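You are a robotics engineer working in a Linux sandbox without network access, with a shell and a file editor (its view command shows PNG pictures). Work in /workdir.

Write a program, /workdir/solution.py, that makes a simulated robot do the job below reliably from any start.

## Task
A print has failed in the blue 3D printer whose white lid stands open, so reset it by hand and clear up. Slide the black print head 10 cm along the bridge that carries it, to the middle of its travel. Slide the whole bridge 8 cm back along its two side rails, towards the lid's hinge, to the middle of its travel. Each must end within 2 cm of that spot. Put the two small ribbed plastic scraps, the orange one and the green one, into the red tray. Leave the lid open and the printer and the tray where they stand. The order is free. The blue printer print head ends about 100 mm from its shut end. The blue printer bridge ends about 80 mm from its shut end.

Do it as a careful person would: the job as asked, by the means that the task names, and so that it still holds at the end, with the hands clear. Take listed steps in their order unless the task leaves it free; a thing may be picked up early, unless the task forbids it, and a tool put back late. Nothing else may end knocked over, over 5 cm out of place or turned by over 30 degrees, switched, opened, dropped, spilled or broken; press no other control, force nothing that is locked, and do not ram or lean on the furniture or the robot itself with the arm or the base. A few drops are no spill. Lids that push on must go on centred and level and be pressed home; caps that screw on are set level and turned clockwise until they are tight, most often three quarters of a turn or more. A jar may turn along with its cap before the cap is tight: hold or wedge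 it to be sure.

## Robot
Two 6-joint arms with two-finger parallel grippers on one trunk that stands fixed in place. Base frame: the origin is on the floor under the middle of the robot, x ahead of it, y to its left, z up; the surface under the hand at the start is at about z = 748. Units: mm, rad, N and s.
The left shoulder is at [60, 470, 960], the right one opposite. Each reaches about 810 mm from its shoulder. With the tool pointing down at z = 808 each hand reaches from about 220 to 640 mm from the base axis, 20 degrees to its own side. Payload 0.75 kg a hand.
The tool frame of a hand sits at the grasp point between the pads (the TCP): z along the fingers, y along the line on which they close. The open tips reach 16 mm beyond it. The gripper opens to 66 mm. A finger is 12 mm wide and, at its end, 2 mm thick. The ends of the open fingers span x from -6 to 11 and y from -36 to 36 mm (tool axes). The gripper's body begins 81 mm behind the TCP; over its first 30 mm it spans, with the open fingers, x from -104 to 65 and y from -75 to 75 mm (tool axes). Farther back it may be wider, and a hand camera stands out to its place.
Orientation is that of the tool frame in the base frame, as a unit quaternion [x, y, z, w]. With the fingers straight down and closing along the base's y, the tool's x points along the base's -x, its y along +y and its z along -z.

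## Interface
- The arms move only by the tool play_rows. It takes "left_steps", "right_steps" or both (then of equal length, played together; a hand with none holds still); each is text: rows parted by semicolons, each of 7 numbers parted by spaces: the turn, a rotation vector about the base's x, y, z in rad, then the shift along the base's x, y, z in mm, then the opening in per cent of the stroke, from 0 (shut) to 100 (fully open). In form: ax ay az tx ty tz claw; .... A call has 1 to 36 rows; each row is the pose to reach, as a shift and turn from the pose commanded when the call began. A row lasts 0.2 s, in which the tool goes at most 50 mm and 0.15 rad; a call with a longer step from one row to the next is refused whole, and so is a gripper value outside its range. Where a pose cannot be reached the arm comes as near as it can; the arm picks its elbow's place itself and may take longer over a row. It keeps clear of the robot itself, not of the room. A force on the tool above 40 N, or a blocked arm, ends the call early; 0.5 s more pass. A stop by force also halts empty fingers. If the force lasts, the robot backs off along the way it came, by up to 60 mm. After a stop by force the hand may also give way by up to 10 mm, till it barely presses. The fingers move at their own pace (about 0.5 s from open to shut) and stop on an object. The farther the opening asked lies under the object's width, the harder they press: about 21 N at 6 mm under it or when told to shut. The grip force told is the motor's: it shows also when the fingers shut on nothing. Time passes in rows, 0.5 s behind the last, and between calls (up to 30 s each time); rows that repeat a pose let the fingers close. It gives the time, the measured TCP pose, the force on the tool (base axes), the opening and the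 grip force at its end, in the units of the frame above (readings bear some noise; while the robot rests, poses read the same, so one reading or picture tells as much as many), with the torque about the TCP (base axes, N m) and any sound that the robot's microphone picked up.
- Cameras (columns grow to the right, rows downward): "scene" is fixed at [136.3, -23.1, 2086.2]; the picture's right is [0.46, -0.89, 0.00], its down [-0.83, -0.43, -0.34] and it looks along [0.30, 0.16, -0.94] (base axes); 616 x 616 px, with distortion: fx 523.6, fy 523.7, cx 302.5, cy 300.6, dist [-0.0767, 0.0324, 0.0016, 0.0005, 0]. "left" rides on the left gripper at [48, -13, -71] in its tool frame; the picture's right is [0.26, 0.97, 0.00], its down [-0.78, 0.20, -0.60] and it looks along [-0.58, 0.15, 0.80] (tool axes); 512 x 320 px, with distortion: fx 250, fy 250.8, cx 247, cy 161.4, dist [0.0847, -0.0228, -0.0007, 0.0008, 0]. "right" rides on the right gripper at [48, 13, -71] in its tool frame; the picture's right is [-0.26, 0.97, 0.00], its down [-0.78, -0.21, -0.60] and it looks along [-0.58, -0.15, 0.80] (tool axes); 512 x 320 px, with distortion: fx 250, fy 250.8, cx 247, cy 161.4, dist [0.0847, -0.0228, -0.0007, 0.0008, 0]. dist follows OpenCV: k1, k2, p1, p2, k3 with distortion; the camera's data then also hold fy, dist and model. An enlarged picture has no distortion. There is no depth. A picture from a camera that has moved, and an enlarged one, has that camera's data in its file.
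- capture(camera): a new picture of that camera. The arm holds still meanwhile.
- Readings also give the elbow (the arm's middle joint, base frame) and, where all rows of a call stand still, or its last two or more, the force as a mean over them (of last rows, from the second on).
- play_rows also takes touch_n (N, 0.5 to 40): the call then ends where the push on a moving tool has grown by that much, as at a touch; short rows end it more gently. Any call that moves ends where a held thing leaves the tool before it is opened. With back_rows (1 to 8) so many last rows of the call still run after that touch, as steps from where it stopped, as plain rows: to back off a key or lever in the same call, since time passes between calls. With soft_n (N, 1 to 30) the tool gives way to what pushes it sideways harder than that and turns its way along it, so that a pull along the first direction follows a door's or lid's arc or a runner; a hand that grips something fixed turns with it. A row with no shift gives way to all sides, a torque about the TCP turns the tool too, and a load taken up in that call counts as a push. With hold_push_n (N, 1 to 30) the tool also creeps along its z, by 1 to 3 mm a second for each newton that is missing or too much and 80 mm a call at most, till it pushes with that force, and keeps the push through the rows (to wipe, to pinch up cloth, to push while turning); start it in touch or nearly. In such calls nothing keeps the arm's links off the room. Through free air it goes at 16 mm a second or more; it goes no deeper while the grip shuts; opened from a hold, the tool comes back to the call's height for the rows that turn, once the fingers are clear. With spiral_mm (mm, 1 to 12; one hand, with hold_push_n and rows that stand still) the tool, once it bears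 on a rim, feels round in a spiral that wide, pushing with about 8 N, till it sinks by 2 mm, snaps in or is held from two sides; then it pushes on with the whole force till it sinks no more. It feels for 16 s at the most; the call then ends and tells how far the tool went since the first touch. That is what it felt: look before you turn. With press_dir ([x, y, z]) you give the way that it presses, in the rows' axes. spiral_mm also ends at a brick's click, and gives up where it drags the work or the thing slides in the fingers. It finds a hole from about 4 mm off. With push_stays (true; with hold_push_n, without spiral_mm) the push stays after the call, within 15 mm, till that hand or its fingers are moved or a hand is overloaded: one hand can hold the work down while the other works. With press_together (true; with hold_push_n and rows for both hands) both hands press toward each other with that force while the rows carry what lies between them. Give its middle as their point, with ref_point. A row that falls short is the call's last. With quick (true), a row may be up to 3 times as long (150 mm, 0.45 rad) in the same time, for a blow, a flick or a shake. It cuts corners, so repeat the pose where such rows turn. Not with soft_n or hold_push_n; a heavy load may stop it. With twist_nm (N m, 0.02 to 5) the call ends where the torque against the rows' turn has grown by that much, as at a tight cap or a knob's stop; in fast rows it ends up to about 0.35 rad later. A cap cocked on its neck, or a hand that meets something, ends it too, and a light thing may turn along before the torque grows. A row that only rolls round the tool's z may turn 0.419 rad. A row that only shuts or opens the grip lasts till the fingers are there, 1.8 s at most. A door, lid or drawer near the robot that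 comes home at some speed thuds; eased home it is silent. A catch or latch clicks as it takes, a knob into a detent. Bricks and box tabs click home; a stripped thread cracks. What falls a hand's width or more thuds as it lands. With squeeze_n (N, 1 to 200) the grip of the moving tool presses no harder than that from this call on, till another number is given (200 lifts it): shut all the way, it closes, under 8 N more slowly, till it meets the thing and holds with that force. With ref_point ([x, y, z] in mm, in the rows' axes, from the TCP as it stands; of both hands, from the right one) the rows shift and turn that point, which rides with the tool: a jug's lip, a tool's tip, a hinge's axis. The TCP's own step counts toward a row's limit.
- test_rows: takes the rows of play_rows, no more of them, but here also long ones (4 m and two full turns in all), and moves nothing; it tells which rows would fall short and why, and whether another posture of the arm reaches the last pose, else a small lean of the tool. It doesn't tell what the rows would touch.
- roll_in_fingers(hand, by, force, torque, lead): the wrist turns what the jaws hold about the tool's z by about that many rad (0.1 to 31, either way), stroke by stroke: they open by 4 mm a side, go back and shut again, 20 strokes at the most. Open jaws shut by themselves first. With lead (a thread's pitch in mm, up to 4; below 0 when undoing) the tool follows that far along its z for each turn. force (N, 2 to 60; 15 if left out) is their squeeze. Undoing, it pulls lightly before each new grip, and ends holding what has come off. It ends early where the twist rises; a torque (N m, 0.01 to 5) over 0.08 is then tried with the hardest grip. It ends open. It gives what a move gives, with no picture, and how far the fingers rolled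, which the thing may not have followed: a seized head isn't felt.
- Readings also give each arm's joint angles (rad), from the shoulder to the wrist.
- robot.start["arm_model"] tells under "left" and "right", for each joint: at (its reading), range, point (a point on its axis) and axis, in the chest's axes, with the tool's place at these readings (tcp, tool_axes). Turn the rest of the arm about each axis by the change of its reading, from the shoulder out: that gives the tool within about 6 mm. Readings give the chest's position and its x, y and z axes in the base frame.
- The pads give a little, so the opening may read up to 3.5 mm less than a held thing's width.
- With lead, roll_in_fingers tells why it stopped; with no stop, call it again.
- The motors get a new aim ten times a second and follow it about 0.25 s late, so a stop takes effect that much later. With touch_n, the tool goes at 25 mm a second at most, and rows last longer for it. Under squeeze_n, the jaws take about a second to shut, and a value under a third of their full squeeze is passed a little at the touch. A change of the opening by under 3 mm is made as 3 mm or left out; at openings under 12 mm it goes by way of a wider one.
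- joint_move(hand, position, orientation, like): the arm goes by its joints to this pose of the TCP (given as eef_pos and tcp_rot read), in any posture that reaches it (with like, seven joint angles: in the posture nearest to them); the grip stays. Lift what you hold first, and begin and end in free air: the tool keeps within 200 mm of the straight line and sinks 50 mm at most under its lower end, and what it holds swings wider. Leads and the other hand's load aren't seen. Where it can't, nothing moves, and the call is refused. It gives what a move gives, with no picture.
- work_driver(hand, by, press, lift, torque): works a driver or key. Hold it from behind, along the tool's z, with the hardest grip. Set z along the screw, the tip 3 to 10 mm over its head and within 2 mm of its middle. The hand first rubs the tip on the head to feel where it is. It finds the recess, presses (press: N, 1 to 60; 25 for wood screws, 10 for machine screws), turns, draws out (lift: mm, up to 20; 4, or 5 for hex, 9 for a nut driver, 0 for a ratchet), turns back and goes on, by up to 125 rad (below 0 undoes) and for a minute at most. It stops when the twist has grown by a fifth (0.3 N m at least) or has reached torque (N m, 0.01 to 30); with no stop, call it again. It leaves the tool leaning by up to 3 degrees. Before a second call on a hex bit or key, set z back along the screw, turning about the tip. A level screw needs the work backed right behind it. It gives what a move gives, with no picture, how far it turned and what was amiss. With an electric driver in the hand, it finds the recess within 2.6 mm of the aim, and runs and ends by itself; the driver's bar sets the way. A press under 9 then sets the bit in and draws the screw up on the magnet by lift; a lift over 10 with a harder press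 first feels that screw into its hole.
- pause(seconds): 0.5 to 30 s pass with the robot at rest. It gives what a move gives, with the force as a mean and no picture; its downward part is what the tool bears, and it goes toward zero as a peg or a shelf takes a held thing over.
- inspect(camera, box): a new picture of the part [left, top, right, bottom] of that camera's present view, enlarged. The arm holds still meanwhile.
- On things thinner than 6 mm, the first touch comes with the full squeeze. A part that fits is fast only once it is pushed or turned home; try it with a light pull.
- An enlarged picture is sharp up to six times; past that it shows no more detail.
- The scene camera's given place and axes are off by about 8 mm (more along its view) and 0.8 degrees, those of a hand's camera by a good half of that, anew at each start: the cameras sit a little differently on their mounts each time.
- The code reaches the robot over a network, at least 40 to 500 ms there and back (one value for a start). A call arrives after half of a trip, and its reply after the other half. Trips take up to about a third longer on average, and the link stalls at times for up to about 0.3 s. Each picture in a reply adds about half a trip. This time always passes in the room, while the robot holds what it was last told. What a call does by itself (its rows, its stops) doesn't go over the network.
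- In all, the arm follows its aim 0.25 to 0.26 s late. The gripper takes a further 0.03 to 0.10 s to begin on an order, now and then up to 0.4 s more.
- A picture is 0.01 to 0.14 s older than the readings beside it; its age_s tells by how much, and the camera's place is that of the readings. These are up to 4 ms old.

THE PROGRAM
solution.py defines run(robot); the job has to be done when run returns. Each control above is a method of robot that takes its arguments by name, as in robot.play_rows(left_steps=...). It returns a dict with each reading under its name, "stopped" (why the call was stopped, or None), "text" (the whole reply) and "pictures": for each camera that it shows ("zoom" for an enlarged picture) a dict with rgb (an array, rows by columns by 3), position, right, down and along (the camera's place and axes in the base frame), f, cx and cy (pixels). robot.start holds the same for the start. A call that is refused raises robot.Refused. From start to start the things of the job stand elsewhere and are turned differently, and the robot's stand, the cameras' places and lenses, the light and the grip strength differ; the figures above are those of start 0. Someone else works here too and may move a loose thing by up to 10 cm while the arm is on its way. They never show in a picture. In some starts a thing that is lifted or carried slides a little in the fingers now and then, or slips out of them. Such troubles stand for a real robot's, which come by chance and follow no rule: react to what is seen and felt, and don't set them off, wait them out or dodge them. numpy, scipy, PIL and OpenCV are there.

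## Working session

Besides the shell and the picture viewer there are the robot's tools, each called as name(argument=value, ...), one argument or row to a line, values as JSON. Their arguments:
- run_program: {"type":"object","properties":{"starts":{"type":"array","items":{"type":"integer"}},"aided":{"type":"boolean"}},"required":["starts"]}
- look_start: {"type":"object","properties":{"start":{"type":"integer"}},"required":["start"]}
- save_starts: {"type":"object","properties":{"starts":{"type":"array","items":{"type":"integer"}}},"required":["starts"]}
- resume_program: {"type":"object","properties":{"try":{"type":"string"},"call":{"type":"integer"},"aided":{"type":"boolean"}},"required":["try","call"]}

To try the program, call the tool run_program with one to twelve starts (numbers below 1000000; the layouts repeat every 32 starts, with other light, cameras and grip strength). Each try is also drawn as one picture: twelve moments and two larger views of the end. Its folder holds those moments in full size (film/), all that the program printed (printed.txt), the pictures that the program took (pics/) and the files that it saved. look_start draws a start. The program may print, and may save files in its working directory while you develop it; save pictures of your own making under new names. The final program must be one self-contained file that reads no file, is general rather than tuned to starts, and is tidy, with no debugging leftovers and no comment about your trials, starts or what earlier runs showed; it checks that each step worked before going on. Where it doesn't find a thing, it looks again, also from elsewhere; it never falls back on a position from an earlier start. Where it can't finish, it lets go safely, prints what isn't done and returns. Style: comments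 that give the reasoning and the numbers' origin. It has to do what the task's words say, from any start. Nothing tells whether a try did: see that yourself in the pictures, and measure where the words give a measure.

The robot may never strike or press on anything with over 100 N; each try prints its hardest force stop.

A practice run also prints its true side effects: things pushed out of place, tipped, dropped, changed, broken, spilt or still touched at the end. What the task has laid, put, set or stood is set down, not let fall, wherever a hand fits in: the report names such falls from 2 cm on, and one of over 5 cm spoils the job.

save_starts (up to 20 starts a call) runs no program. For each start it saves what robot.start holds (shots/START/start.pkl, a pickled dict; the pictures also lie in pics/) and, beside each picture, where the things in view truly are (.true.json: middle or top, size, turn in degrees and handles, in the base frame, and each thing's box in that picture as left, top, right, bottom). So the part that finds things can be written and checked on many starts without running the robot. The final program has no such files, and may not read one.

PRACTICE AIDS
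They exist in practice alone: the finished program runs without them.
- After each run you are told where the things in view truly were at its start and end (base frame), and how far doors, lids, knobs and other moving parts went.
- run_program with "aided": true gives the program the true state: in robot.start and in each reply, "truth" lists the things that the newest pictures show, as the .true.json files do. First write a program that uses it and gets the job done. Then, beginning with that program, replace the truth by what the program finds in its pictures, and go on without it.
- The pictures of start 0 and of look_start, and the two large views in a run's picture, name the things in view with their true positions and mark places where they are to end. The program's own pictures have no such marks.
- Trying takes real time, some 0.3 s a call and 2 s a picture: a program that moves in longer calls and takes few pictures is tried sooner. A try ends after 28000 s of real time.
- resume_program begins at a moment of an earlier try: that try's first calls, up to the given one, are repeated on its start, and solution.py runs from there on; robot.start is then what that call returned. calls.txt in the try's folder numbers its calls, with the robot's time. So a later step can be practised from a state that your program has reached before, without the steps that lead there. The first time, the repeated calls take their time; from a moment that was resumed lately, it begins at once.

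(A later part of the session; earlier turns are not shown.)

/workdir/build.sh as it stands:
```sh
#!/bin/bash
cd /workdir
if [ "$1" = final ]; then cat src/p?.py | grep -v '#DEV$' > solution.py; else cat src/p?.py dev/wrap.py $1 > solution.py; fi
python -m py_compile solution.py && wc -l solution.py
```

```bash
cd /workdir && ./build.sh final && sed -n 1,460p solution.py
```

```text
1304 solution.py
"""Reset the blue printer by hand and put the two scraps into the red tray.

The scene camera tells roughly where things stand. Its place and the arms' readings are both
off by more than a grip allows, so the hand's own camera guides each last approach and checks
each result. Arm paths are planned against a model of the printer, its lid and the tray.
Units are mm, rad and N.
"""
import collections
import contextlib
import copy
import itertools

import cv2
import numpy as np
from scipy.spatial.transform import Rotation

UP = np.array([0.0, 0.0, 1.0])


class Trouble(Exception):
    """A step cannot be done, or did not work."""


def turn(axis, angle):
    """Rotation matrix about base axis 0, 1 or 2; an array of angles gives a stack."""
    angle = np.asarray(angle, float)
    i, j = (axis + 1) % 3, (axis + 2) % 3
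    matrix = np.zeros(angle.shape + (3, 3))
    matrix[..., axis, axis] = 1
    matrix[..., i, i] = matrix[..., j, j] = np.cos(angle)
    matrix[..., j, i], matrix[..., i, j] = np.sin(angle), -np.sin(angle)
    return matrix


def from_rotvec(vector):
    return Rotation.from_rotvec(vector).as_matrix()


def to_rotvec(matrix):
    return Rotation.from_matrix(matrix).as_rotvec()


def angle_between(axes, other):
    return np.arccos(np.clip((np.sum(axes * other, (-2, -1)) - 1) / 2, -1, 1))


def length(vector):
    return np.linalg.norm(vector, axis=-1)


def grid(*values):
    """Every combination of the given values, one to a row."""
    return np.array(list(itertools.product(*values)), float)


def box_corners(low, high):
    return grid(*zip(low, high))


def cheapest(cost, low, high):
    """The least cost and its values between low and high, by random trials round the best."""
    random = np.random.default_rng(0)
    tries = random.uniform(low, high, (6000, len(low)))
    for spread in np.geomspace(0.12, 0.02, 6):
        leaders = tries[np.argsort(cost(tries))[:20]]
        nudges = random.normal(0, spread, (30, *leaders.shape)) * np.subtract(high, low)
        tries = np.vstack([leaders, *np.clip(leaders + nudges, low, high)])
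    costs = cost(tries)
    return costs.min(), tries[np.argmin(costs)]


# ---------------------------------------------------------------------------------------------
# The things, by their nominal sizes; the printer's details are measured in enlarged pictures.
# The printer's frame lies on the table under its middle: x runs along the bridge away from the
# robot, y from the hinge to the door.

TABLE_Z = 748.0                     # given, to within about 1 cm


class Place:
    """Where an upright thing stands (x, y, z of its foot, and yaw), with the covariance."""

    def __init__(self, pose, spread=(30.0, 30.0, 7.0, 0.1)):
        self.pose = np.array(pose, float)
        self.covariance = np.diag(np.square(spread))

    @property
    def foot(self):
        return self.pose[:3]

    @property
    def yaw(self):
        return self.pose[3]

    @property
    def axes(self):
        return turn(2, self.yaw)

    def set_height(self, z):
        """Takes in a height felt to 1 mm, and what follows from it along the lines of sight."""
        gain = self.covariance[2] / (self.covariance[2, 2] + 1.0)
        self.pose = self.pose + gain * (z - self.pose[2])
        self.covariance = self.covariance - np.outer(gain, self.covariance[2])

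    def to_base(self, points):
        return np.asarray(points, float) @ self.axes.T + self.foot

    def to_local(self, points):
        return (np.asarray(points, float) - self.foot) @ self.axes


class Prism:
    """An upright box with rounded corners."""

    def __init__(self, size, radius, low, high):
        self.half, self.low, self.high = np.array(size) / 2, low, high
        angles = np.radians(np.add.outer([0, 90, 180, 270], [0, 30, 60, 90]))
        centres = np.array([[1, 1], [-1, 1], [-1, -1], [1, -1]]) * (self.half - radius)
        arcs = radius * np.stack([np.cos(angles), np.sin(angles)], -1)
        ring = (centres[:, None] + arcs).reshape(-1, 2)
        self.bottom, self.top = (np.c_[ring, np.full(len(ring), z)] for z in (low, high))
        self.corners = np.vstack([self.bottom, self.top])

    def outline(self, eye, spacing):
        """Points on the edges that bound the prism as seen from eye, and the edges' directions."""
        n = len(self.top)
        normals = np.cross(np.roll(self.top, -1, 0) - self.top, UP)
        facing = np.sum(normals * (eye - self.top), 1) > 0
        edges = []
        for i in range(n):
            if facing[i] != (eye[2] > self.high):
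                edges.append((self.top[i], self.top[(i + 1) % n]))
            if facing[i]:
                edges.append((self.bottom[i], self.bottom[(i + 1) % n]))
            if facing[i] != facing[i - 1]:
                edges.append((self.bottom[i], self.top[i]))
        return sample_edges(edges, spacing)


def sample_edges(edges, spacing):
    """Evenly spaced points on straight edges, each with its edge's direction."""
    points, directions = [], []
    for start, end in np.asarray(edges, float):
        count = max(1, round(length(end - start) / spacing))
        points.extend(start + np.outer((np.arange(count) + 0.5) / count, end - start))
        directions.extend([(end - start) / length(end - start)] * count)
    return np.array(points), np.array(directions)


PRINTER = Prism((436.0, 316.0), 20.0, 66.0, 360.0)      # the blue housing over its white base
POST = np.array([-198.0, 138.0, 360.0])                 # the flat top of its nearest corner post
LID_HINGE = np.array([0.0, -162.0, 361.0])
LID_AXES = turn(0, np.radians(100))                     # it stands open by 100 degrees
LID_BOX = (-222.0, 0.0, 0.0), (222.0, 335.0, 42.0)      # from the hinge, in the lid's axes
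LID_CORNERS = box_corners(*LID_BOX) @ LID_AXES.T + LID_HINGE

HEAD_GOAL = np.array([35.0, 11.5])      # the head's middle with both slides at mid travel
HEAD_TRAVEL = np.array([100.0, 80.0])   # from there to the slides' ends, as the task says
HEAD_TOP = 348.0                        # the head is 40 mm square and reaches down to 303
TUBE = grid(range(-70, 121, 10), (-23, -21, -19), [340])    # white; y from the head's middle

TRAY = Prism((179.0, 140.0), 20.0, 0.0, 40.0)
TRAY_FLOOR = 4.0                        # also the thickness of its walls
SCRAP_SIZE = np.array([32.0, 22.0, 15.0])   # varies by some percent, so its scale is fitted


# ---------------------------------------------------------------------------------------------
# Seeing

# One open finger in tool axes, y counted outwards from its pad: a wedge that widens backwards.
FINGER = np.array([[-2, 0.3, 17], [8.5, 0.3, 17], [12.7, 10.9, -5], [-13.6, 3.2, -18],
                   [30, 6, -52], [26, 30, -52], [-25, 6, -52], [-25, 28, -52]])
FULL_OPENING, FULL_SQUEEZE = 66.0, 200      # as given; that squeeze stands for no limit


class View:
    """An undistorted picture, its camera, and how far that camera may be from its given pose."""

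    def __init__(self, picture, pivot=None, shift=np.zeros(3)):
        self.eye = np.array(picture["position"], float) + shift
        axes = np.column_stack([picture[name] for name in ("right", "down", "along")])
        self.axes = Rotation.from_matrix(axes).as_matrix()
        self.focal = np.array([picture["f"], picture.get("fy", picture["f"])], float)
        self.centre = np.array([picture["cx"], picture["cy"]], float)
        # Given errors: the scene camera's about itself, a hand's about its TCP (the pivot).
        self.pivot = self.eye if pivot is None else pivot
        self.change = np.zeros(6)
        self.spread = np.repeat([8.0, 0.011] if pivot is None else [5.0, 0.06], 3)
        rgb = np.asarray(picture["rgb"], np.float32)
        self.clear = np.ones(rgb.shape[:2], bool)       # pixels that show the room
        if picture.get("dist") is not None:
            lens = np.diag([*self.focal, 1.0])
            lens[:2, 2] = self.centre
            maps = cv2.initUndistortRectifyMap(lens, np.array(picture["dist"], float), None, lens,
                                               rgb.shape[1::-1], cv2.CV_32FC1)
            self.clear = cv2.remap(np.uint8(self.clear), *maps, cv2.INTER_NEAREST) > 0
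            rgb = cv2.remap(rgb, *maps, cv2.INTER_LINEAR, borderMode=cv2.BORDER_REPLICATE)
        self.rgb = cv2.GaussianBlur(rgb, (0, 0), 0.7)
        # Log ratios of the channels ignore brightness; the 8 calms the grain of dark pixels.
        logs = np.log(self.rgb + 8)
        self.redness, self.yellowness = logs[..., 0] - logs[..., 1], logs[..., 1] - logs[..., 2]
        # The housing's blue is over 2.7 times its red; tinted greys stay under 1.6 times.
        self.blue = (self.redness + self.yellowness < -0.6) & (self.yellowness < -0.15)

    def moved(self, change):
        """This view with the camera shifted by change[:3] and turned by change[3:]."""
        view, rotation = copy.copy(self), from_rotvec(change[3:])
        view.pivot = self.pivot + change[:3]
        view.eye = view.pivot + rotation @ (self.eye - self.pivot)
        view.axes, view.change = rotation @ self.axes, change
        return view

    def depth(self, points):
        return (points - self.eye) @ self.axes[:, 2]

    def project(self, points):
        """Pixels of points; those behind the camera land far outside the picture."""
        local = (points - self.eye) @ self.axes
        return self.centre + self.focal * local[..., :2] / np.maximum(local[..., 2:], 3.0)

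    def on_level(self, pixels, z):
        """Where the pixels' rays meet the level z; very far off if they never do."""
        flat = (np.asarray(pixels, float) - self.centre) / self.focal
        rays = flat @ self.axes[:, :2].T + self.axes[:, 2]
        return self.eye + rays * (z - self.eye[2]) / np.minimum(rays[..., 2:], -1e-3)

    def cover(self, points, grow=0):
        """Mask of the convex body with these corners, grown by some pixels."""
        depth = self.depth(points) - 10
        front, back = depth > 0, depth <= 0
        mask = np.zeros(self.clear.shape, np.uint8)
        if front.any():
            # Cut the body just before the lens, or corners behind it would project wrongly.
            share = (depth[front, None] / (depth[front, None] - depth[back]))[..., None]
            cuts = points[front, None] * (1 - share) + points[back] * share
            pixels = self.project(np.vstack([points[front], cuts.reshape(-1, 3)]))
            hull = cv2.convexHull(np.int32(np.round(pixels)))
            cv2.fillConvexPoly(mask, hull, 1)
            if grow:
                cv2.polylines(mask, [hull], True, 1, 2 * int(grow))
        return mask > 0


def lookup(image, pixels):
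    """Interpolated values of an image at an array of pixels; 0 outside it."""
    places = np.float32(pixels).reshape(len(pixels), -1, 2)
    values = cv2.remap(np.float32(image), places, None, cv2.INTER_LINEAR)
    return values.reshape(pixels.shape[:-1] + image.shape[2:])


def edge_normals(view, points, directions, inside):
    """Pixels of edge points, and unit normals in the picture that point away from inside."""
    pixels = view.project(points)
    normals = (view.project(points + directions) - pixels)[..., ::-1] * [1, -1]
    inwards = view.project(points + 0.01 * (inside - points)) - pixels
    normals *= -np.sign(np.sum(normals * inwards, -1, keepdims=True))
    return pixels, normals / (length(normals)[..., None] + 1e-9)


def find_edges(view, mask, seen, pixels, normals, reach):
    """Along each normal, where the mask ends for good. Gives offsets and which were found."""
    inner, outer = 3, 12        # pixels of mask before an edge, and without it after the edge
    steps = np.arange(-reach - inner, reach + outer + 1)
    lines = pixels[:, None] + steps[:, None] * normals[:, None]
    windows = [np.lib.stride_tricks.sliding_window_view(lookup(image, lines), inner + outer + 1, 1)
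               for image in (mask & seen, seen)]
    outside = windows[0][..., inner + 1:]
    contrast = (windows[0][..., :inner].mean(-1)
                - 0.5 * outside[..., :inner].mean(-1) - 0.5 * outside.mean(-1))
    contrast *= windows[1][..., :2 * inner + 1].min(-1) > 0.99
    offsets = np.arange(-reach, reach + 1)
    best = np.argmax(contrast - 0.15 * np.abs(offsets) / reach, 1)
    found = contrast[np.arange(len(best)), best] > 0.6
    # A mask's border depends on its threshold; halfway between the two colours does not.
    across = offsets[best, None] + np.arange(-inner, inner + 1)
    colours = lookup(view.rgb, pixels[:, None] + across[..., None] * normals[:, None])
    change = colours[:, :1] - colours[:, -1:]
    share = np.sum((colours - colours[:, -1:]) * change, -1) / (np.sum(change ** 2, -1) + 1e-6)
    return across[:, 0] - 0.5 + np.clip(share, 0, 1).sum(1), found


def fit_outline(view, prism, place, mask, seen, start=None):
    """Lays a prism's outline on the border of its mask, by moving both the thing and the camera,
    each as far as it is uncertain. The search begins at the pose start, if one is given.
    Gives the better place and view, or None for a poor fit."""
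    prior = np.zeros((10, 10))
    prior[:4, :4], prior[4:, 4:] = np.linalg.inv(place.covariance), np.diag(view.spread ** -2.0)
    middle = prism.corners.mean(0)
    distance = length(place.to_base(middle) - view.eye)
    doubt = np.hypot(np.sqrt(place.covariance[0, 0]), view.spread[0]) / distance
    widest = int(np.clip(2.2 * view.focal[0] * np.hypot(doubt, view.spread[3]), 12, 60))
    change = np.r_[np.zeros(4) if start is None else start - place.pose, np.zeros(6)]

    def state(values):
        return Place(place.pose + values[:4]), view.moved(values[4:])

    for reach in (widest, widest // 2, widest // 4 + 2, 5, 4):
        at, camera = state(change)
        points, directions = prism.outline(at.to_local(camera.eye), 6 * distance / view.focal[0])
        if not len(points):
            return None
        pixels, normals = edge_normals(camera, at.to_base(points), directions @ at.axes.T,
                                       at.to_base(middle))
        ahead = camera.depth(at.to_base(points)) > 20
        offsets, found = find_edges(camera, mask, seen, pixels, normals, reach)
        found &= ahead
        if found.sum() < 12:
            return None
        expected = np.sum(ahead & (lookup(seen, pixels) > 0.99))
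        targets = pixels + offsets[:, None] * normals

        def misses(values):
            at, camera = state(values)
            return np.sum((camera.project(at.to_base(points)) - targets) * normals, 1)[found]

        # Stray matches lose their weight step by step. Neighbouring points share their errors,
        # so each counts as uncertain by 2 px.
        for scale in np.geomspace(reach / 2, 1.2, 6):
            miss = misses(change)
            slopes = np.column_stack([misses(change + d) - miss for d in 1e-4 * np.eye(10)]) / 1e-4
            weighted = slopes.T / (1 + (miss / scale) ** 2) / 2.0 ** 2
            information = weighted @ slopes + prior
            change = change - np.linalg.solve(information, weighted @ miss + prior @ change)
    # A true fit has a fair share of the outline on edges, within six standard deviations.
    agreeing = np.sum(np.abs(misses(change)) < 2.0)
    if agreeing < max(12, 0.4 * expected) or change @ prior @ change > 6.0 ** 2:
        return None
    at, camera = state(change)
    at.covariance = np.linalg.inv(information)[:4, :4]
    return at, camera


def best_cover(views, gains, prism, guesses):
    """The pose near one of the guesses at which the prism covers the most gain in the views."""
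    def gain(pose):
        corners = Place(pose).to_base(prism.corners)
        return sum(image[view.cover(corners)].sum() for view, image in zip(views, gains))

    def climb(pose):
        best = gain(pose)
        for step in (24, 12, 6, 3):
            moves = np.diag([step, step, 0, step / length(prism.half)])[[0, 1, 3]]
            while True:
                tries = np.vstack([pose + moves, pose - moves])
                scores = [gain(other) for other in tries]
                if max(scores) <= best:
                    break
                best, pose = max(scores), tries[np.argmax(scores)]
        return best, pose

    leaders = sorted(np.array(guesses, float), key=gain)[-4:]
    return max(map(climb, leaders), key=lambda result: result[0])[1]


def fit_printer(view, printer):
    seen = view.clear & ~view.cover(printer.to_base(LID_CORNERS))
    return fit_outline(view, PRINTER, printer, view.blue, seen)


def find_printer(views):
    """Searches the space before the robot for the outline that holds all the blue and little
    else. Dark things may stand in front of it, so they hardly count against it. The first view
    is the scene camera's; the hands are much nearer, so their pixels count less."""
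    gains = [np.where(view.blue, 1.0, np.where(view.rgb.max(-1) > 60, -0.3, -0.03)) * view.clear
             * (1.0 if view is views[0] else 0.2) for view in views]
    guesses = itertools.product(range(400, 801, 80), range(-80, 801, 80), [TABLE_Z], [0.0])
    return Place(best_cover(views, gains, PRINTER, list(guesses)))


def find_head(view, printer, expected, least_fit):
    """The print head's middle in the printer's frame, or None: where its body is black, the
    space beside it is not, and the bridge's white tube runs behind it."""
    # Black parts have less red than 0.8 of the housing's blue, the tube has more. Widening the
    # bright parts keeps the striped grille behind the head from counting as black.
    bright = np.clip((view.rgb[..., 0] / np.median(view.rgb[view.blue, 2]) - 0.8) / 0.45, 0, 1)
    colourless = ~view.blue & (view.yellowness < 0.4)
    white, black = colourless * bright, colourless * (1 - cv2.dilate(bright, np.ones((3, 3))))
    spots = grid(range(-61, 146, 2), range(-75, 104, 2), [0])   # the travel of both slides

    def share(image, points, along=1):
        pixels = view.project(printer.to_base((spots * [along, 1, 1])[:, None] + points))
        return lookup(view.clear * (image - 0.5), pixels).mean(1) + 0.5

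    body = np.vstack([grid((-16, -5, 5, 16), (-16, -8, 8, 16), [HEAD_TOP]),
                      grid([-19], (-12, -5, 5, 16), (336, 342)),
                      grid([-15], (-14, -8, 0, 8), (308, 318))])
    beside = np.vstack([grid((-16, 0, 16), (24, 28), [HEAD_TOP]),
                        grid((24, 28), (-18, 12, 18), [HEAD_TOP + 2]),
                        grid((-26, -22), (-18, -3, 12, 18), [298])])
    fit = (share(black, body) - 0.7 * share(black, beside)
           + 0.5 * (share(white, TUBE, 0) - share(white, TUBE - [0, 8, 0], 0)))
    # The black block at the bridge's near end looks much alike, so far spots must fit better.
    best = np.argmax(fit - np.maximum(0, length(spots[:, :2] - expected) - 30) / 600)
    weights = np.maximum(0, fit - fit[best] + 0.1) * (length(spots - spots[best]) < 25)
    return weights @ spots[:, :2] / weights.sum() if fit[best] > least_fit else None


def table_colours(view, printer):
    """Masks of the table behind the printer: where it can be seen, is red or orange, is green."""
    rows, columns = np.indices(view.clear.shape)
    spots = printer.to_local(view.on_level(np.stack([columns, rows], -1), printer.foot[2] + 15))
    seen = view.clear & (length(spots[..., :2] - [50, -450]) < 520)     # all that an arm reaches
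    for corners in (PRINTER.corners * [1, 1, 1.2] - 72 * UP, LID_CORNERS):
        seen &= ~view.cover(printer.to_base(corners), 2)
    wood = seen & (spots[..., 0] > -220) & (view.redness > 0) & (view.redness < 0.55)
    # The tray and the orange scrap are redder than the wood by at least 0.45 and 0.35.
    wood_redness = np.median(view.redness[wood]) if wood.sum() > 200 else 0.3
    red = view.redness > max(wood_redness + 0.27, 0.42)
    green = (view.redness < -0.22) & (view.yellowness > 0.1)
    seen &= red | green | (view.rgb.max(-1) > 50)       # the robot's black arms hide the rest
    return seen, red & seen, green & seen


def blobs(mask):
    """The pixels (column, row) of each connected patch of a mask, the largest first."""
    count, labels, stats, _ = cv2.connectedComponentsWithStats(np.uint8(mask))
    areas = stats[:, cv2.CC_STAT_AREA]
    order = [i for i in np.argsort(-areas) if i and areas[i] >= 12][:12]
    return [np.argwhere(labels == i)[:, ::-1] for i in order]


def find_tray(view, printer):
    """The tray's place and the view as corrected by it, or None."""
    seen, red, _ = table_colours(view, printer)
    for pixels in blobs(red)[:1]:
        middle = view.on_level(pixels.mean(0), printer.foot[2] + 20) - 20 * UP
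        guesses = [[*(middle + [x, y, 0]), yaw] for x in (-40, 0, 40) for y in (-40, 0, 40)
                   for yaw in np.arange(0, np.pi, np.pi / 8)]
        tray = Place(best_cover([view], [2.0 * red - seen], TRAY, guesses), (20, 20, 4, 0.2))
        # A scrap would fill under a twentieth of the tray's outline.
        if len(pixels) > 0.12 * view.cover(tray.to_base(TRAY.corners)).sum():
            return fit_outline(view, TRAY, tray, red, seen)
    return None


def refit_tray(view, printer, tray):
    """Like find_tray, for a near view of a tray whose place is roughly known."""
    seen, red, _ = table_colours(view, printer)
    red = cv2.morphologyEx(np.uint8(red), cv2.MORPH_CLOSE, np.ones((15, 15))) > 0   # its lettering
    start = best_cover([view], [2.0 * red - seen], TRAY, [tray.pose])
    return fit_outline(view, TRAY, Place(tray.pose, (15, 20, 1, 0.04)), red, seen, start)


class Scrap(Place):
    """A scrap as a box on one of its faces; size is along its own x and y, and upwards."""

    def __init__(self, pose, size, scale, misfit):
        super().__init__(pose)
        self.size, self.scale, self.misfit = size, scale, misfit


def fit_scrap(view, pixels, level):
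    """The box on this level whose outline is most like the patch's, by width in 24 directions."""
    directions = turn(2, np.arange(24) * np.pi / 12)[:, :2, 0]
    extent = np.max(pixels @ directions.T, 0) + 0.5
    fits = []
    # A scrap mostly lies on a broad face, so another one has to fit clearly better.
    for face, handicap in (([0, 1, 2], 1.0), ([0, 2, 1], 1.5), ([1, 2, 0], 2.0)):
        size = SCRAP_SIZE[face]
        middle = view.on_level(pixels.mean(0), level + size[2] / 2)
```

```bash
cd /workdir && sed -n 460,900p solution.py
```

```text
        middle = view.on_level(pixels.mean(0), level + size[2] / 2)
        for yaw in np.radians(np.arange(0, 180, 4)):
            corners = middle + box_corners(-size / 2, size / 2) @ turn(2, yaw).T
            model = np.max((view.project(corners) - view.project(middle)) @ directions.T, 0)
            terms = np.c_[directions, model]
            *pixel, scale = solution = np.linalg.lstsq(terms, extent, rcond=None)[0]
            misfit = handicap * np.std(terms @ solution - extent) / (scale * model.mean())
            foot = view.on_level(pixel, middle[2]) - size[2] / 2 * UP
            fits.append(Scrap([*foot, yaw], size, scale, misfit))
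    scrap = min(fits, key=lambda fit: fit.misfit + 0.05 * abs(np.log(fit.scale)))
    # The level is good to 5 mm, which tells little about the distance in a flat view. So the
    # apparent size, good to a tenth, has its share in it.
    share = 5 ** 2 / (5 ** 2 + (0.1 * (view.eye[2] - level)) ** 2)
    scrap.pose[:2] = (view.eye + (scrap.foot - view.eye) / scrap.scale ** share)[:2]
    return scrap


def in_tray(tray, point):
    return tray is not None and bool(np.all(np.abs(tray.to_local(point)[:2]) < TRAY.half))


def find_scrap(view, printer, tray, colour):
    """The scrap of this colour on the table or in the tray, or None."""
    _, red, green = table_colours(view, printer)
    mask = green if colour == "green" else red
    if tray is not None and colour == "orange":
        # Within the tray's patch only the hue tells the scrap: from red to yellow, it is 0.1 on.
        hue = (view.rgb[..., 1] - view.rgb[..., 2]) / (np.ptp(view.rgb, axis=-1) + 1)
        on_tray = red & view.cover(tray.to_base(TRAY.corners))
        for pixels in blobs(red):
            patch = pixels[:, 1], pixels[:, 0]
            if on_tray[patch].mean() > 0.3:
                mask[patch] = hue[patch] > np.median(hue[on_tray]) + 0.06
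    mask = cv2.morphologyEx(np.uint8(mask), cv2.MORPH_CLOSE, np.ones((3, 3)))   # joins the ribs
    mask = cv2.morphologyEx(mask, cv2.MORPH_OPEN, np.ones((3, 3)))
    scraps = []
    for pixels in blobs(mask):
        inside = in_tray(tray, view.on_level(pixels.mean(0), printer.foot[2] + 12))
        scrap = fit_scrap(view, pixels, printer.foot[2] + inside * TRAY_FLOOR)
        if 0.55 < scrap.scale < 1.4 and scrap.misfit < 0.15:    # it may be half hidden
            scraps.append(scrap)
    return min(scraps, key=lambda scrap: 4 * scrap.misfit + abs(np.log(scrap.scale)), default=None)


def mount_error(view, position, axes, brightness):
    """How far a hand's camera sits from its given place, in tool axes: the shift that lays the
    outline of the open black fingertips on the edges in a brightness image."""
    points, directions = sample_edges(FINGER[[[0, 1], [1, 2], [0, 3]]], 2.0)

    def contrast(shifts):
        total = 0
        for side in (-1, 1):
            frame = (axes * [1, side, 1]).T
            tips = position + (points + [0, FULL_OPENING / 2, 0]) @ frame
            _, normals = edge_normals(view, tips, directions @ frame, tips.mean(0))
            pixels = view.project(tips - (shifts @ axes.T)[:, None])
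            outside, inside = (lookup(brightness, pixels + gap * normals) for gap in (1.5, -1.5))
            total = total + np.tanh((outside - inside) / 50).mean(1) / 2
        return total - 0.0001 * length(shifts) ** 2

    # It is off by about 3 mm across its view and twice that along it.
    best = np.zeros(3)
    for steps in (np.arange(-12, 12.1, 1.0), np.arange(-1.5, 1.6, 0.25)):
        shifts = best + grid(steps, steps, 2 * steps) @ view.axes.T @ axes
        best = shifts[np.argmax(contrast(shifts))]
    return best


# ---------------------------------------------------------------------------------------------
# Moving

# Link lengths and the upper arm's kink, from the robot's arm model. The joint ranges are cut so
# that neither elbow nor wrist gets straight, and the arm does not fold onto itself.
UPPER_ARM, FOREARM, HAND, KINK = 305.9, 300.0, 199.7, 0.1956
JOINT_LOW = np.array([-2.2, -1.1, KINK + 0.34, -2.9, 0.2, -2.9])
JOINT_HIGH = np.array([2.2, 1.2, 2.65, 2.9, 2.17, 2.9])
FOLDED = np.array([-0.7, 1.9, 0.0, 1.94])       # joints 2 to 5 with the hand drawn in
FRICTION = np.array([2, 17, 6, 2, 4, 3]) / 1000     # half of each joint's measured dead band

# The arm as balls. Finger and hand: x, y, z in tool axes and radius. Forearm: share and radius.
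FINGER_BALLS = np.array([[3, 1, 12, 5], [2, 4, 0, 8], [2, 8, -17, 14],
                         [-10, 15, -45, 17], [14, 15, -45, 17]], float)
HAND_BALLS = np.array([[0, y, -87, 23] for y in (-58, -30, 0, 30, 58)]
                      + [[52, 14, -80, 15], [-65, 0, -115, 30], [-95, 0, -115, 30]]
                      + [[0, 0, -120, 35], [0, 0, -160, 35], [0, 0, -200, 40]], float)
FOREARM_BALLS = np.array([[0, 52], [0.2, 30], [0.35, 26], [0.5, 26], [0.7, 45], [0.85, 35]])


def tool_axes(heading, tilt, lean=0.0, roll=0.0):
    """Fingers down, tilted towards the heading, leant to its side, rolled about themselves."""
    return turn(2, heading) @ turn(0, lean) @ turn(1, np.pi - np.asarray(tilt)) @ turn(2, roll)


class Room:
    """Boxes to keep clear of, each with the berth that it should be given."""

    def __init__(self):
        self.boxes, self.berths = [], []

    def add(self, low, high, berth, origin=np.zeros(3), axes=np.eye(3)):
        low, high = np.array(low, float), np.array(high, float)
        self.boxes.append((origin + axes @ (low + high) / 2, axes, (high - low) / 2))
        self.berths.append(berth)

    def freedom(self, centres, radii):
        """How far each set of balls is from each box, in berths; negative where they meet."""
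        gaps = []
        for middle, axes, half in self.boxes:
            beyond = np.abs((centres - middle) @ axes) - half
            gap = length(np.maximum(beyond, 0)) + np.minimum(beyond.max(-1), 0) - radii
            gaps.append(gap.min(-1))
        return np.stack(gaps, -1) / self.berths


def crowding(freedom):
    """A cost that rises from 0 at a box's berth to 1 at its surface."""
    return np.sum(np.maximum(0, 1 - freedom) ** 3, -1)


class ArmModel:
    """Kinematics and shape of one arm. Postures are six joint angles; the methods take stacks."""

    def __init__(self, hand):
        self.hand, self.side = hand, 1.0 if hand == "left" else -1.0
        self.shoulder = np.array([60.0, 470.0 * self.side, 960.0])

    def heading(self, points):
        offsets = points - self.shoulder
        return np.arctan2(offsets[..., 1], offsets[..., 0])

    def forward(self, posture):
        """Elbow, wrist, TCP and tool axes."""
        q = np.moveaxis(posture, -1, 0)
        elbow = self.shoulder + UPPER_ARM * (turn(2, q[0]) @ turn(1, q[1] + KINK))[..., 2]
        forearm = turn(2, q[0]) @ turn(1, q[1] + q[2])
        wrist = elbow + FOREARM * forearm[..., 2]
        axes = forearm @ turn(2, q[3]) @ turn(1, q[4]) @ turn(2, q[5])
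        return elbow, wrist, wrist + HAND * axes[..., 2], axes

    def inverse(self, position, axes):
        """The elbow-up posture for a pose, and its least angle to spare in any joint's range."""
        wrist = position - HAND * axes[..., 2] - self.shoulder
        cosine = (length(wrist) ** 2 - UPPER_ARM ** 2 - FOREARM ** 2) / (2 * UPPER_ARM * FOREARM)
        bend = np.arccos(np.clip(cosine, -1, 1))
        swing = np.arctan2(wrist[..., 1], wrist[..., 0])
        slope = (np.arctan2(length(wrist[..., :2]), wrist[..., 2])
                 - np.arctan2(FOREARM * np.sin(bend), UPPER_ARM + FOREARM * np.cos(bend)))
        rest = turn(1, -slope - bend) @ turn(2, -swing) @ axes
        posture = np.stack([swing, slope - KINK, bend + KINK,
                            np.arctan2(rest[..., 1, 2], rest[..., 0, 2]),
                            np.arccos(np.clip(rest[..., 2, 2], -1, 1)),
                            np.arctan2(rest[..., 2, 1], -rest[..., 2, 0])], -1)
        return posture, np.minimum(posture - JOINT_LOW, JOINT_HIGH - posture).min(-1)

    def balls(self, posture, opening):
        elbow, wrist, position, axes = self.forward(posture)
        hand = np.vstack([FINGER_BALLS, FINGER_BALLS * [1, -1, 1, 1],
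                          HAND_BALLS * [1, -self.side, 1, 1]])
        sides = np.repeat([1, -1, 0], [len(FINGER_BALLS), len(FINGER_BALLS), len(HAND_BALLS)])
        local = hand[:, :3] + np.multiply.outer(opening, np.outer(sides, [0, 0.5, 0]))
        centres = [position[..., None, :] + local @ np.swapaxes(axes, -1, -2),
                   elbow[..., None, :] + FOREARM_BALLS[:, :1] * (wrist - elbow)[..., None, :]]
        return np.concatenate(centres, -2), np.r_[hand[:, 3], FOREARM_BALLS[:, 1]]

    def strain(self, room, positions, axes, opening):
        """A cost for each pose: 0 at ease, near 1 at the end of a joint's range or of the room,
        infinite beyond."""
        postures, spare = self.inverse(positions, axes)
        costs = np.where(spare > 0, np.maximum(0, 1 - spare / 0.3) ** 2, np.inf)
        opening = np.broadcast_to(opening, spare.shape)
        freedom = room.freedom(*self.balls(postures[spare > 0], opening[spare > 0]))
        costs[spare > 0] += np.where(freedom.min(-1) > 0, 2 * crowding(freedom), np.inf)
        return costs

    def straight(self, start, position, axes):
        """Postures along the straight way to a pose, or None if the joints cannot follow it."""
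        _, _, here, here_axes = self.forward(start)
        shares = np.linspace(0, 1, 300)[:, None]
        postures, spare = self.inverse(
            here + shares * (position - here),
            from_rotvec(shares * to_rotvec(axes @ here_axes.T)) @ here_axes)
        smooth = np.abs(np.diff(postures, axis=0)).max() < 0.05
        return postures if smooth and spare.min() > min(spare[0], 0) - 0.08 else None

    def plan(self, room, start, position, axes, opening):
        """Postures along a short way to a pose that keeps its distance. Where the straight way
        does not, three postures in between are improved by random trials."""
        def string(corners, count):
            shares = np.linspace(0, 4, 4 * count + 1)
            return np.maximum(0, 1 - np.abs(shares[:, None] - np.arange(5))) @ corners

        def cost(corners):
            postures = string(corners, 10)
            centres, radii = self.balls(postures, opening)
            steps = (length(np.diff(centres, axis=-3)).mean(-1)
                     + 50 * length(np.diff(postures, axis=-2)))
            crowded = crowding(room.freedom(centres, radii))
            return np.sum(steps * (1 + 15 * (crowded[..., 1:] + crowded[..., :-1])), -1)

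        def keeps_off(postures, berths):
            """A way may come as near to a thing as its own ends must."""
            freedom = room.freedom(*self.balls(postures, opening))
            return np.all(freedom > np.minimum(berths, freedom[[0, -1]].min(0) - 0.1))

        goal, spare = self.inverse(position, axes)
        if spare < -0.08:
            raise Trouble(f"the {self.hand} arm does not reach that far")
        postures = self.straight(start, position, axes)
        if postures is not None and keeps_off(postures, 0.7):
            return postures
        random = np.random.default_rng(0)
        direct = np.linspace(start, goal, 5)
        folded = direct[[0, 0, 2, 4, 4]]
        folded[1:4, 1:5] = FOLDED
        for boldness in (0.3, 0.6, 1.0):
            ways = []
            for corners in (direct, folded):
                for spread in np.geomspace(boldness, 0.03, 20):
                    tries = np.repeat(corners[None], 24, 0)
                    nudges = random.normal(0, spread, (23, 3, 6))
                    nudges *= random.random(nudges.shape) < 0.4
                    tries[1:, 1:4] = np.clip(tries[1:, 1:4] + nudges, JOINT_LOW, JOINT_HIGH)
                    corners = tries[np.argmin(cost(tries))]
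                if keeps_off(string(corners, 60), 0.25):
                    ways.append(corners)
            if ways:
                return string(min(ways, key=cost), 150)
        raise Trouble(f"the {self.hand} arm has no free way")


class Arm(ArmModel):
    """Drives one arm. Each joint is off its command by its sag, which is learnt from the
    readings, and by its friction against the way it turns. The commands lead by both."""

    def __init__(self, robot, hand):
        super().__init__(hand)
        self.robot = robot
        self.read(robot.start)
        self.aim, self.sag, self.claw = self.posture, np.zeros(6), 100.0
        self.mount, self.brightest = np.zeros(3), 0.0
        self.failed_grasps = []     # places and tool axes

    def read(self, reply):
        # The third of the seven readings is always 0, and the left arm mirrors the right.
        angles = np.delete(reply[f"{self.hand}_joint angles"], 2)
        self.posture = angles * [-self.side, 1, 1, -self.side, 1, -self.side]
        self.position = np.array(reply[f"{self.hand}_eef_pos"])
        self.axes = Rotation.from_quat(reply[f"{self.hand}_tcp_rot"]).as_matrix()
        self.width = reply[f"{self.hand}_grip_width"]

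    def play(self, aims, **options):
        """Sends postures as rows, so few to a call that it turns by less than half a turn."""
        for part in np.array_split(aims, np.ceil(len(aims) / 22)):
            _, _, positions, axes = self.forward(np.vstack([self.aim, part]))
            rows = np.c_[to_rotvec(axes[1:] @ axes[0].T), positions[1:] - positions[0],
                         np.full(len(part), self.claw)]
            steps = "; ".join(" ".join(f"{value:.4f}" for value in row) for row in rows)
            try:
                reply = self.robot.play_rows(**{f"{self.hand}_steps": steps}, **options)
            except self.robot.Refused as refusal:
                raise Trouble(str(refusal)) from refusal
            self.read(reply)
            if reply["stopped"]:
                self.aim = self.posture + self.sag      # a stop leaves the joints slack
                raise Trouble(reply["stopped"])
            self.aim = part[-1]

    def follow(self, postures, pace, free=True):
        """Goes along closely spaced postures at pace mm a row. Only free moves tell the sag."""
        aims, lead = [self.aim], self.aim - postures[0] - self.sag
        for posture, change in zip(postures[1:], np.diff(postures, axis=0)):
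            lead += np.clip(FRICTION * np.sign(change) - lead, -4 * abs(change), 4 * abs(change))
            aims.append(posture + self.sag + lead)
        _, _, positions, axes = self.forward(np.array(aims))
        # A row may turn by 0.15 rad at most.
        rows = np.cumsum(np.r_[0, np.maximum(length(np.diff(positions, axis=0)) / pace,
                                             angle_between(axes[1:], axes[:-1]) / 0.13)])
        marks = np.linspace(0, rows[-1], int(rows[-1]) + 2)[1:]
        self.play(np.column_stack([np.interp(marks, rows, joint) for joint in np.transpose(aims)]))
        if free:
            # A joint that has only begun to turn back may be held anywhere within its friction.
            lag = self.aim - self.posture
            held = np.clip(lag - self.sag, -FRICTION, FRICTION)
            self.sag = lag - np.where(np.isclose(abs(lead), FRICTION), lead, held)

    def move(self, position, axes, pace=12.0, free=True):
        """Goes straight to a pose."""
        postures = self.straight(self.posture, position, axes)
        if postures is None:
            raise Trouble(f"the {self.hand} arm cannot go straight there")
        self.follow(postures, pace, free)

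    def settle(self, position, axes, tolerance):
        """Moves straight to a pose in free air, again while the reading falls short of it."""
        for _ in range(3):
            if length(position - self.position) > tolerance:
                self.move(position, axes)

    def approach(self, position, axes, tolerance):
        """Settles without overshooting: the first half of the way tells the lags for the rest."""
        self.settle((self.position + position) / 2, axes, 10)
        self.settle(position, axes, tolerance)

    def travel(self, room, position, axes, tolerance=15.0, pace=30.0):
        """Goes to a pose, round whatever is in the way."""
        self.follow(self.plan(room, self.posture, position, axes, self.width), pace)
        self.settle(position, axes, tolerance)

    def drag(self, position):
        """Moves the TCP straight by tilting the hand about its closing line, while the elbow
        all but stands. Folding a stretched arm instead would add the friction of shoulder and
        elbow to a reading of some 30 N, and any load would then trip the force stop."""
        _, wrist, here, axes = self.forward(self.posture)
        tilts = np.linspace(-0.4, 0.8, 25)
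        postures = []
        for share in np.linspace(0, 1, 200):
            point = here + share * (position - here)
            spans = length(point - HAND * (axes @ turn(1, tilts))[..., 2] - self.shoulder)
            tilt = np.interp(length(wrist - self.shoulder) + 2 * share ** 0.3, spans, tilts)
            postures.append(self.inverse(point, axes @ turn(1, tilt))[0])
        self.follow(np.array(postures), pace=8, free=False)

    def lower(self, position, axes, above, below):
        """Feels its way down in small steps, from so far above this pose to so far below it.
        Gives the TCP's height where the hand comes to stand on something, or else None.
        Friction hides a light touch in the force, but the soft joints show it: the hand stays
        behind its command."""
        self.approach(position + above * UP, axes, 3)
        for depth in np.arange(3 - above, below + 1.5, 3):
            height = self.position[2]
            self.move(position - depth * UP, axes, pace=4, free=False)
            if height - self.position[2] < 1 and self.position[2] > position[2] - depth + 4:
                self.play(np.array([self.posture + self.sag]))      # rest there without pressing
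                return height
        return None

    def withdraw(self, height=50.0):
        """Lifts the hand without stretching the arm any farther."""
        wrist = self.forward(self.posture)[1] - self.shoulder
        shrink = np.sqrt(length(wrist) ** 2 - (wrist[2] + height) ** 2) / length(wrist[:2])
        inwards = wrist * [1, 1, 0] * min(0.0, shrink - 1) if length(wrist) > 550 else 0.0
        self.settle(self.position + height * UP + inwards, self.axes, 8)

    def grip(self, opening, squeeze=FULL_SQUEEZE):
        """Moves the fingers, unless they are there. Under a light squeeze they take longer."""
        claw = float(np.clip(100 * opening / FULL_OPENING, 0, 100))
        if claw != self.claw or abs(opening - self.width) > 3:
            self.claw = claw
            self.play(np.array([self.aim] * (2 if squeeze == FULL_SQUEEZE else 6)),
                      squeeze_n=squeeze)

    def view(self, picture):
        """The hand's picture with its camera's true place, and the fingers masked out."""
        if self.width > FULL_OPENING - 1:
            # Of all that the camera has shown, only the fingers were always dark and colourless.
            view = View(picture, self.position)
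            vivid = 2 * view.rgb.max(-1) - 1.5 * view.rgb.min(-1)
            self.brightest = np.maximum(self.brightest, vivid)
            self.mount = mount_error(view, self.position, self.axes, self.brightest)
        view = View(picture, self.position, self.axes @ self.mount)
        for side in (-1, 1):
            finger = (FINGER + [0, self.width / 2, 0]) * [1, side, 1]
            view.clear &= ~view.cover(self.position + finger @ self.axes.T, 6)
        return view

    def look(self):
        return self.view(self.robot.capture(camera=self.hand)["pictures"][self.hand])


# ---------------------------------------------------------------------------------------------
# The job

COLOURS = ("orange", "green")
PINCH = np.array([3.0, 0.0, 9.0])   # a scrap's middle in tool axes, with the tips on the table
FINGERTIP = np.array([3.0, 0.0, 17.0])
FAR_LOOK, NEAR_LOOK = (20, 0, -120), (0, 0, -50)    # from a grasp, with the scrap well in view
TRAY_LOOKS = (30, 0, -120), (40, 0, -180)           # from a release, with the tray well in view
LIFT, OVER_RIM = 47.0, 50.0         # scraps are carried low, so that a slip is a short fall
TABLE_CORNERS = box_corners((-300, -680, 0), (260, -180, 40))   # where the arms reach the table
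LOOKOUTS = (-160, 45, 500), (-130, 20, 480), (-200, -5, 520)    # in the printer's frame

# Tilts are in degrees; the width is that of the rods or the head, together with the tube.
Grip = collections.namedtuple("Grip", "least_tilt opening width")
BRIDGE_GRIP, HEAD_GRIP = Grip(30, 54, 31), Grip(40, FULL_OPENING, 46)
# The tube stays behind as the head slides, rubs on a finger and wedges the fingers apart with
# its bow. So the head is held lightly, and a long way is made in two strokes.
HEAD_SQUEEZES = 6, 10, 4, 16


class Job:
    """What is known of the room, and the steps. The printer stands before the left arm."""

    def __init__(self, robot):
        self.robot = robot
        self.left, self.right = self.arms = [Arm(robot, "left"), Arm(robot, "right")]
        self.scene, self.scene_error = View(robot.start["pictures"]["scene"]), np.zeros(6)
        self.first_views = [self.scene] + [arm.view(robot.start["pictures"][arm.hand])
                                           for arm in self.arms]
        self.printer, self.head, self.head_miss = None, HEAD_GOAL + HEAD_TRAVEL, np.inf
        self.squeezes = collections.deque(HEAD_SQUEEZES)
        self.lookouts = collections.deque(LOOKOUTS)
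        self.tray, self.scraps = None, {}

    def room(self, without=None, into_tray=False):
        """All that is known to be in the way, but for the scrap that is being handled."""
        room, printer, tray = Room(), self.printer, self.tray
        room.add((-300, -620, 0), (175, 620, 840), 45)                      # the robot's beam
        for arm in self.arms:
            room.add((-65, -65, -200), (65, 65, 55), 45, arm.shoulder)
        # The table is set 8 mm low, as fingertips may touch it.
        room.add((0, -2000, 0), (2000, 2000, printer.foot[2] - 8), 30)
        room.add((*-PRINTER.half, 0), (*PRINTER.half, PRINTER.high), 50, printer.foot, printer.axes)
        room.add(*LID_BOX, 60, printer.to_base(LID_HINGE), printer.axes @ LID_AXES)
        if into_tray:
            for axis, side in itertools.product((0, 1), (-1, 1)):
                wall = np.array([[*-TRAY.half, 0], [*TRAY.half, TRAY.high]])
                wall[:, axis] = np.sort(side * (TRAY.half[axis] - np.array([0, TRAY_FLOOR])))
                room.add(*wall, 14, tray.foot, tray.axes)
        elif tray is not None:
            room.add((*-TRAY.half, 0), (*TRAY.half, TRAY.high), 35, tray.foot, tray.axes)
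        for colour, scrap in self.scraps.items():
            if colour != without:
                room.add(scrap.size * [-0.5, -0.5, 0], scrap.size * [0.5, 0.5, 1], 25,
                         scrap.foot, scrap.axes)
        return room

    def park(self, arm):
        """Draws the hand in, turned away from the printer."""
        posture = np.array([-1.2 if arm is self.left else 0.0, *FOLDED, 0.0])
        _, _, position, axes = arm.forward(posture)
        if length(position - arm.position) > 130:
            arm.travel(self.room(), position, axes, tolerance=60)

    def let_go(self):
        """Opens the hands, and lifts them off whatever they are close to."""
        for arm in self.arms:
            with contextlib.suppress(Trouble):
                arm.grip(FULL_OPENING)
                if self.room().freedom(*arm.balls(arm.posture, arm.width)).min() < 0.4:
                    arm.withdraw()
```

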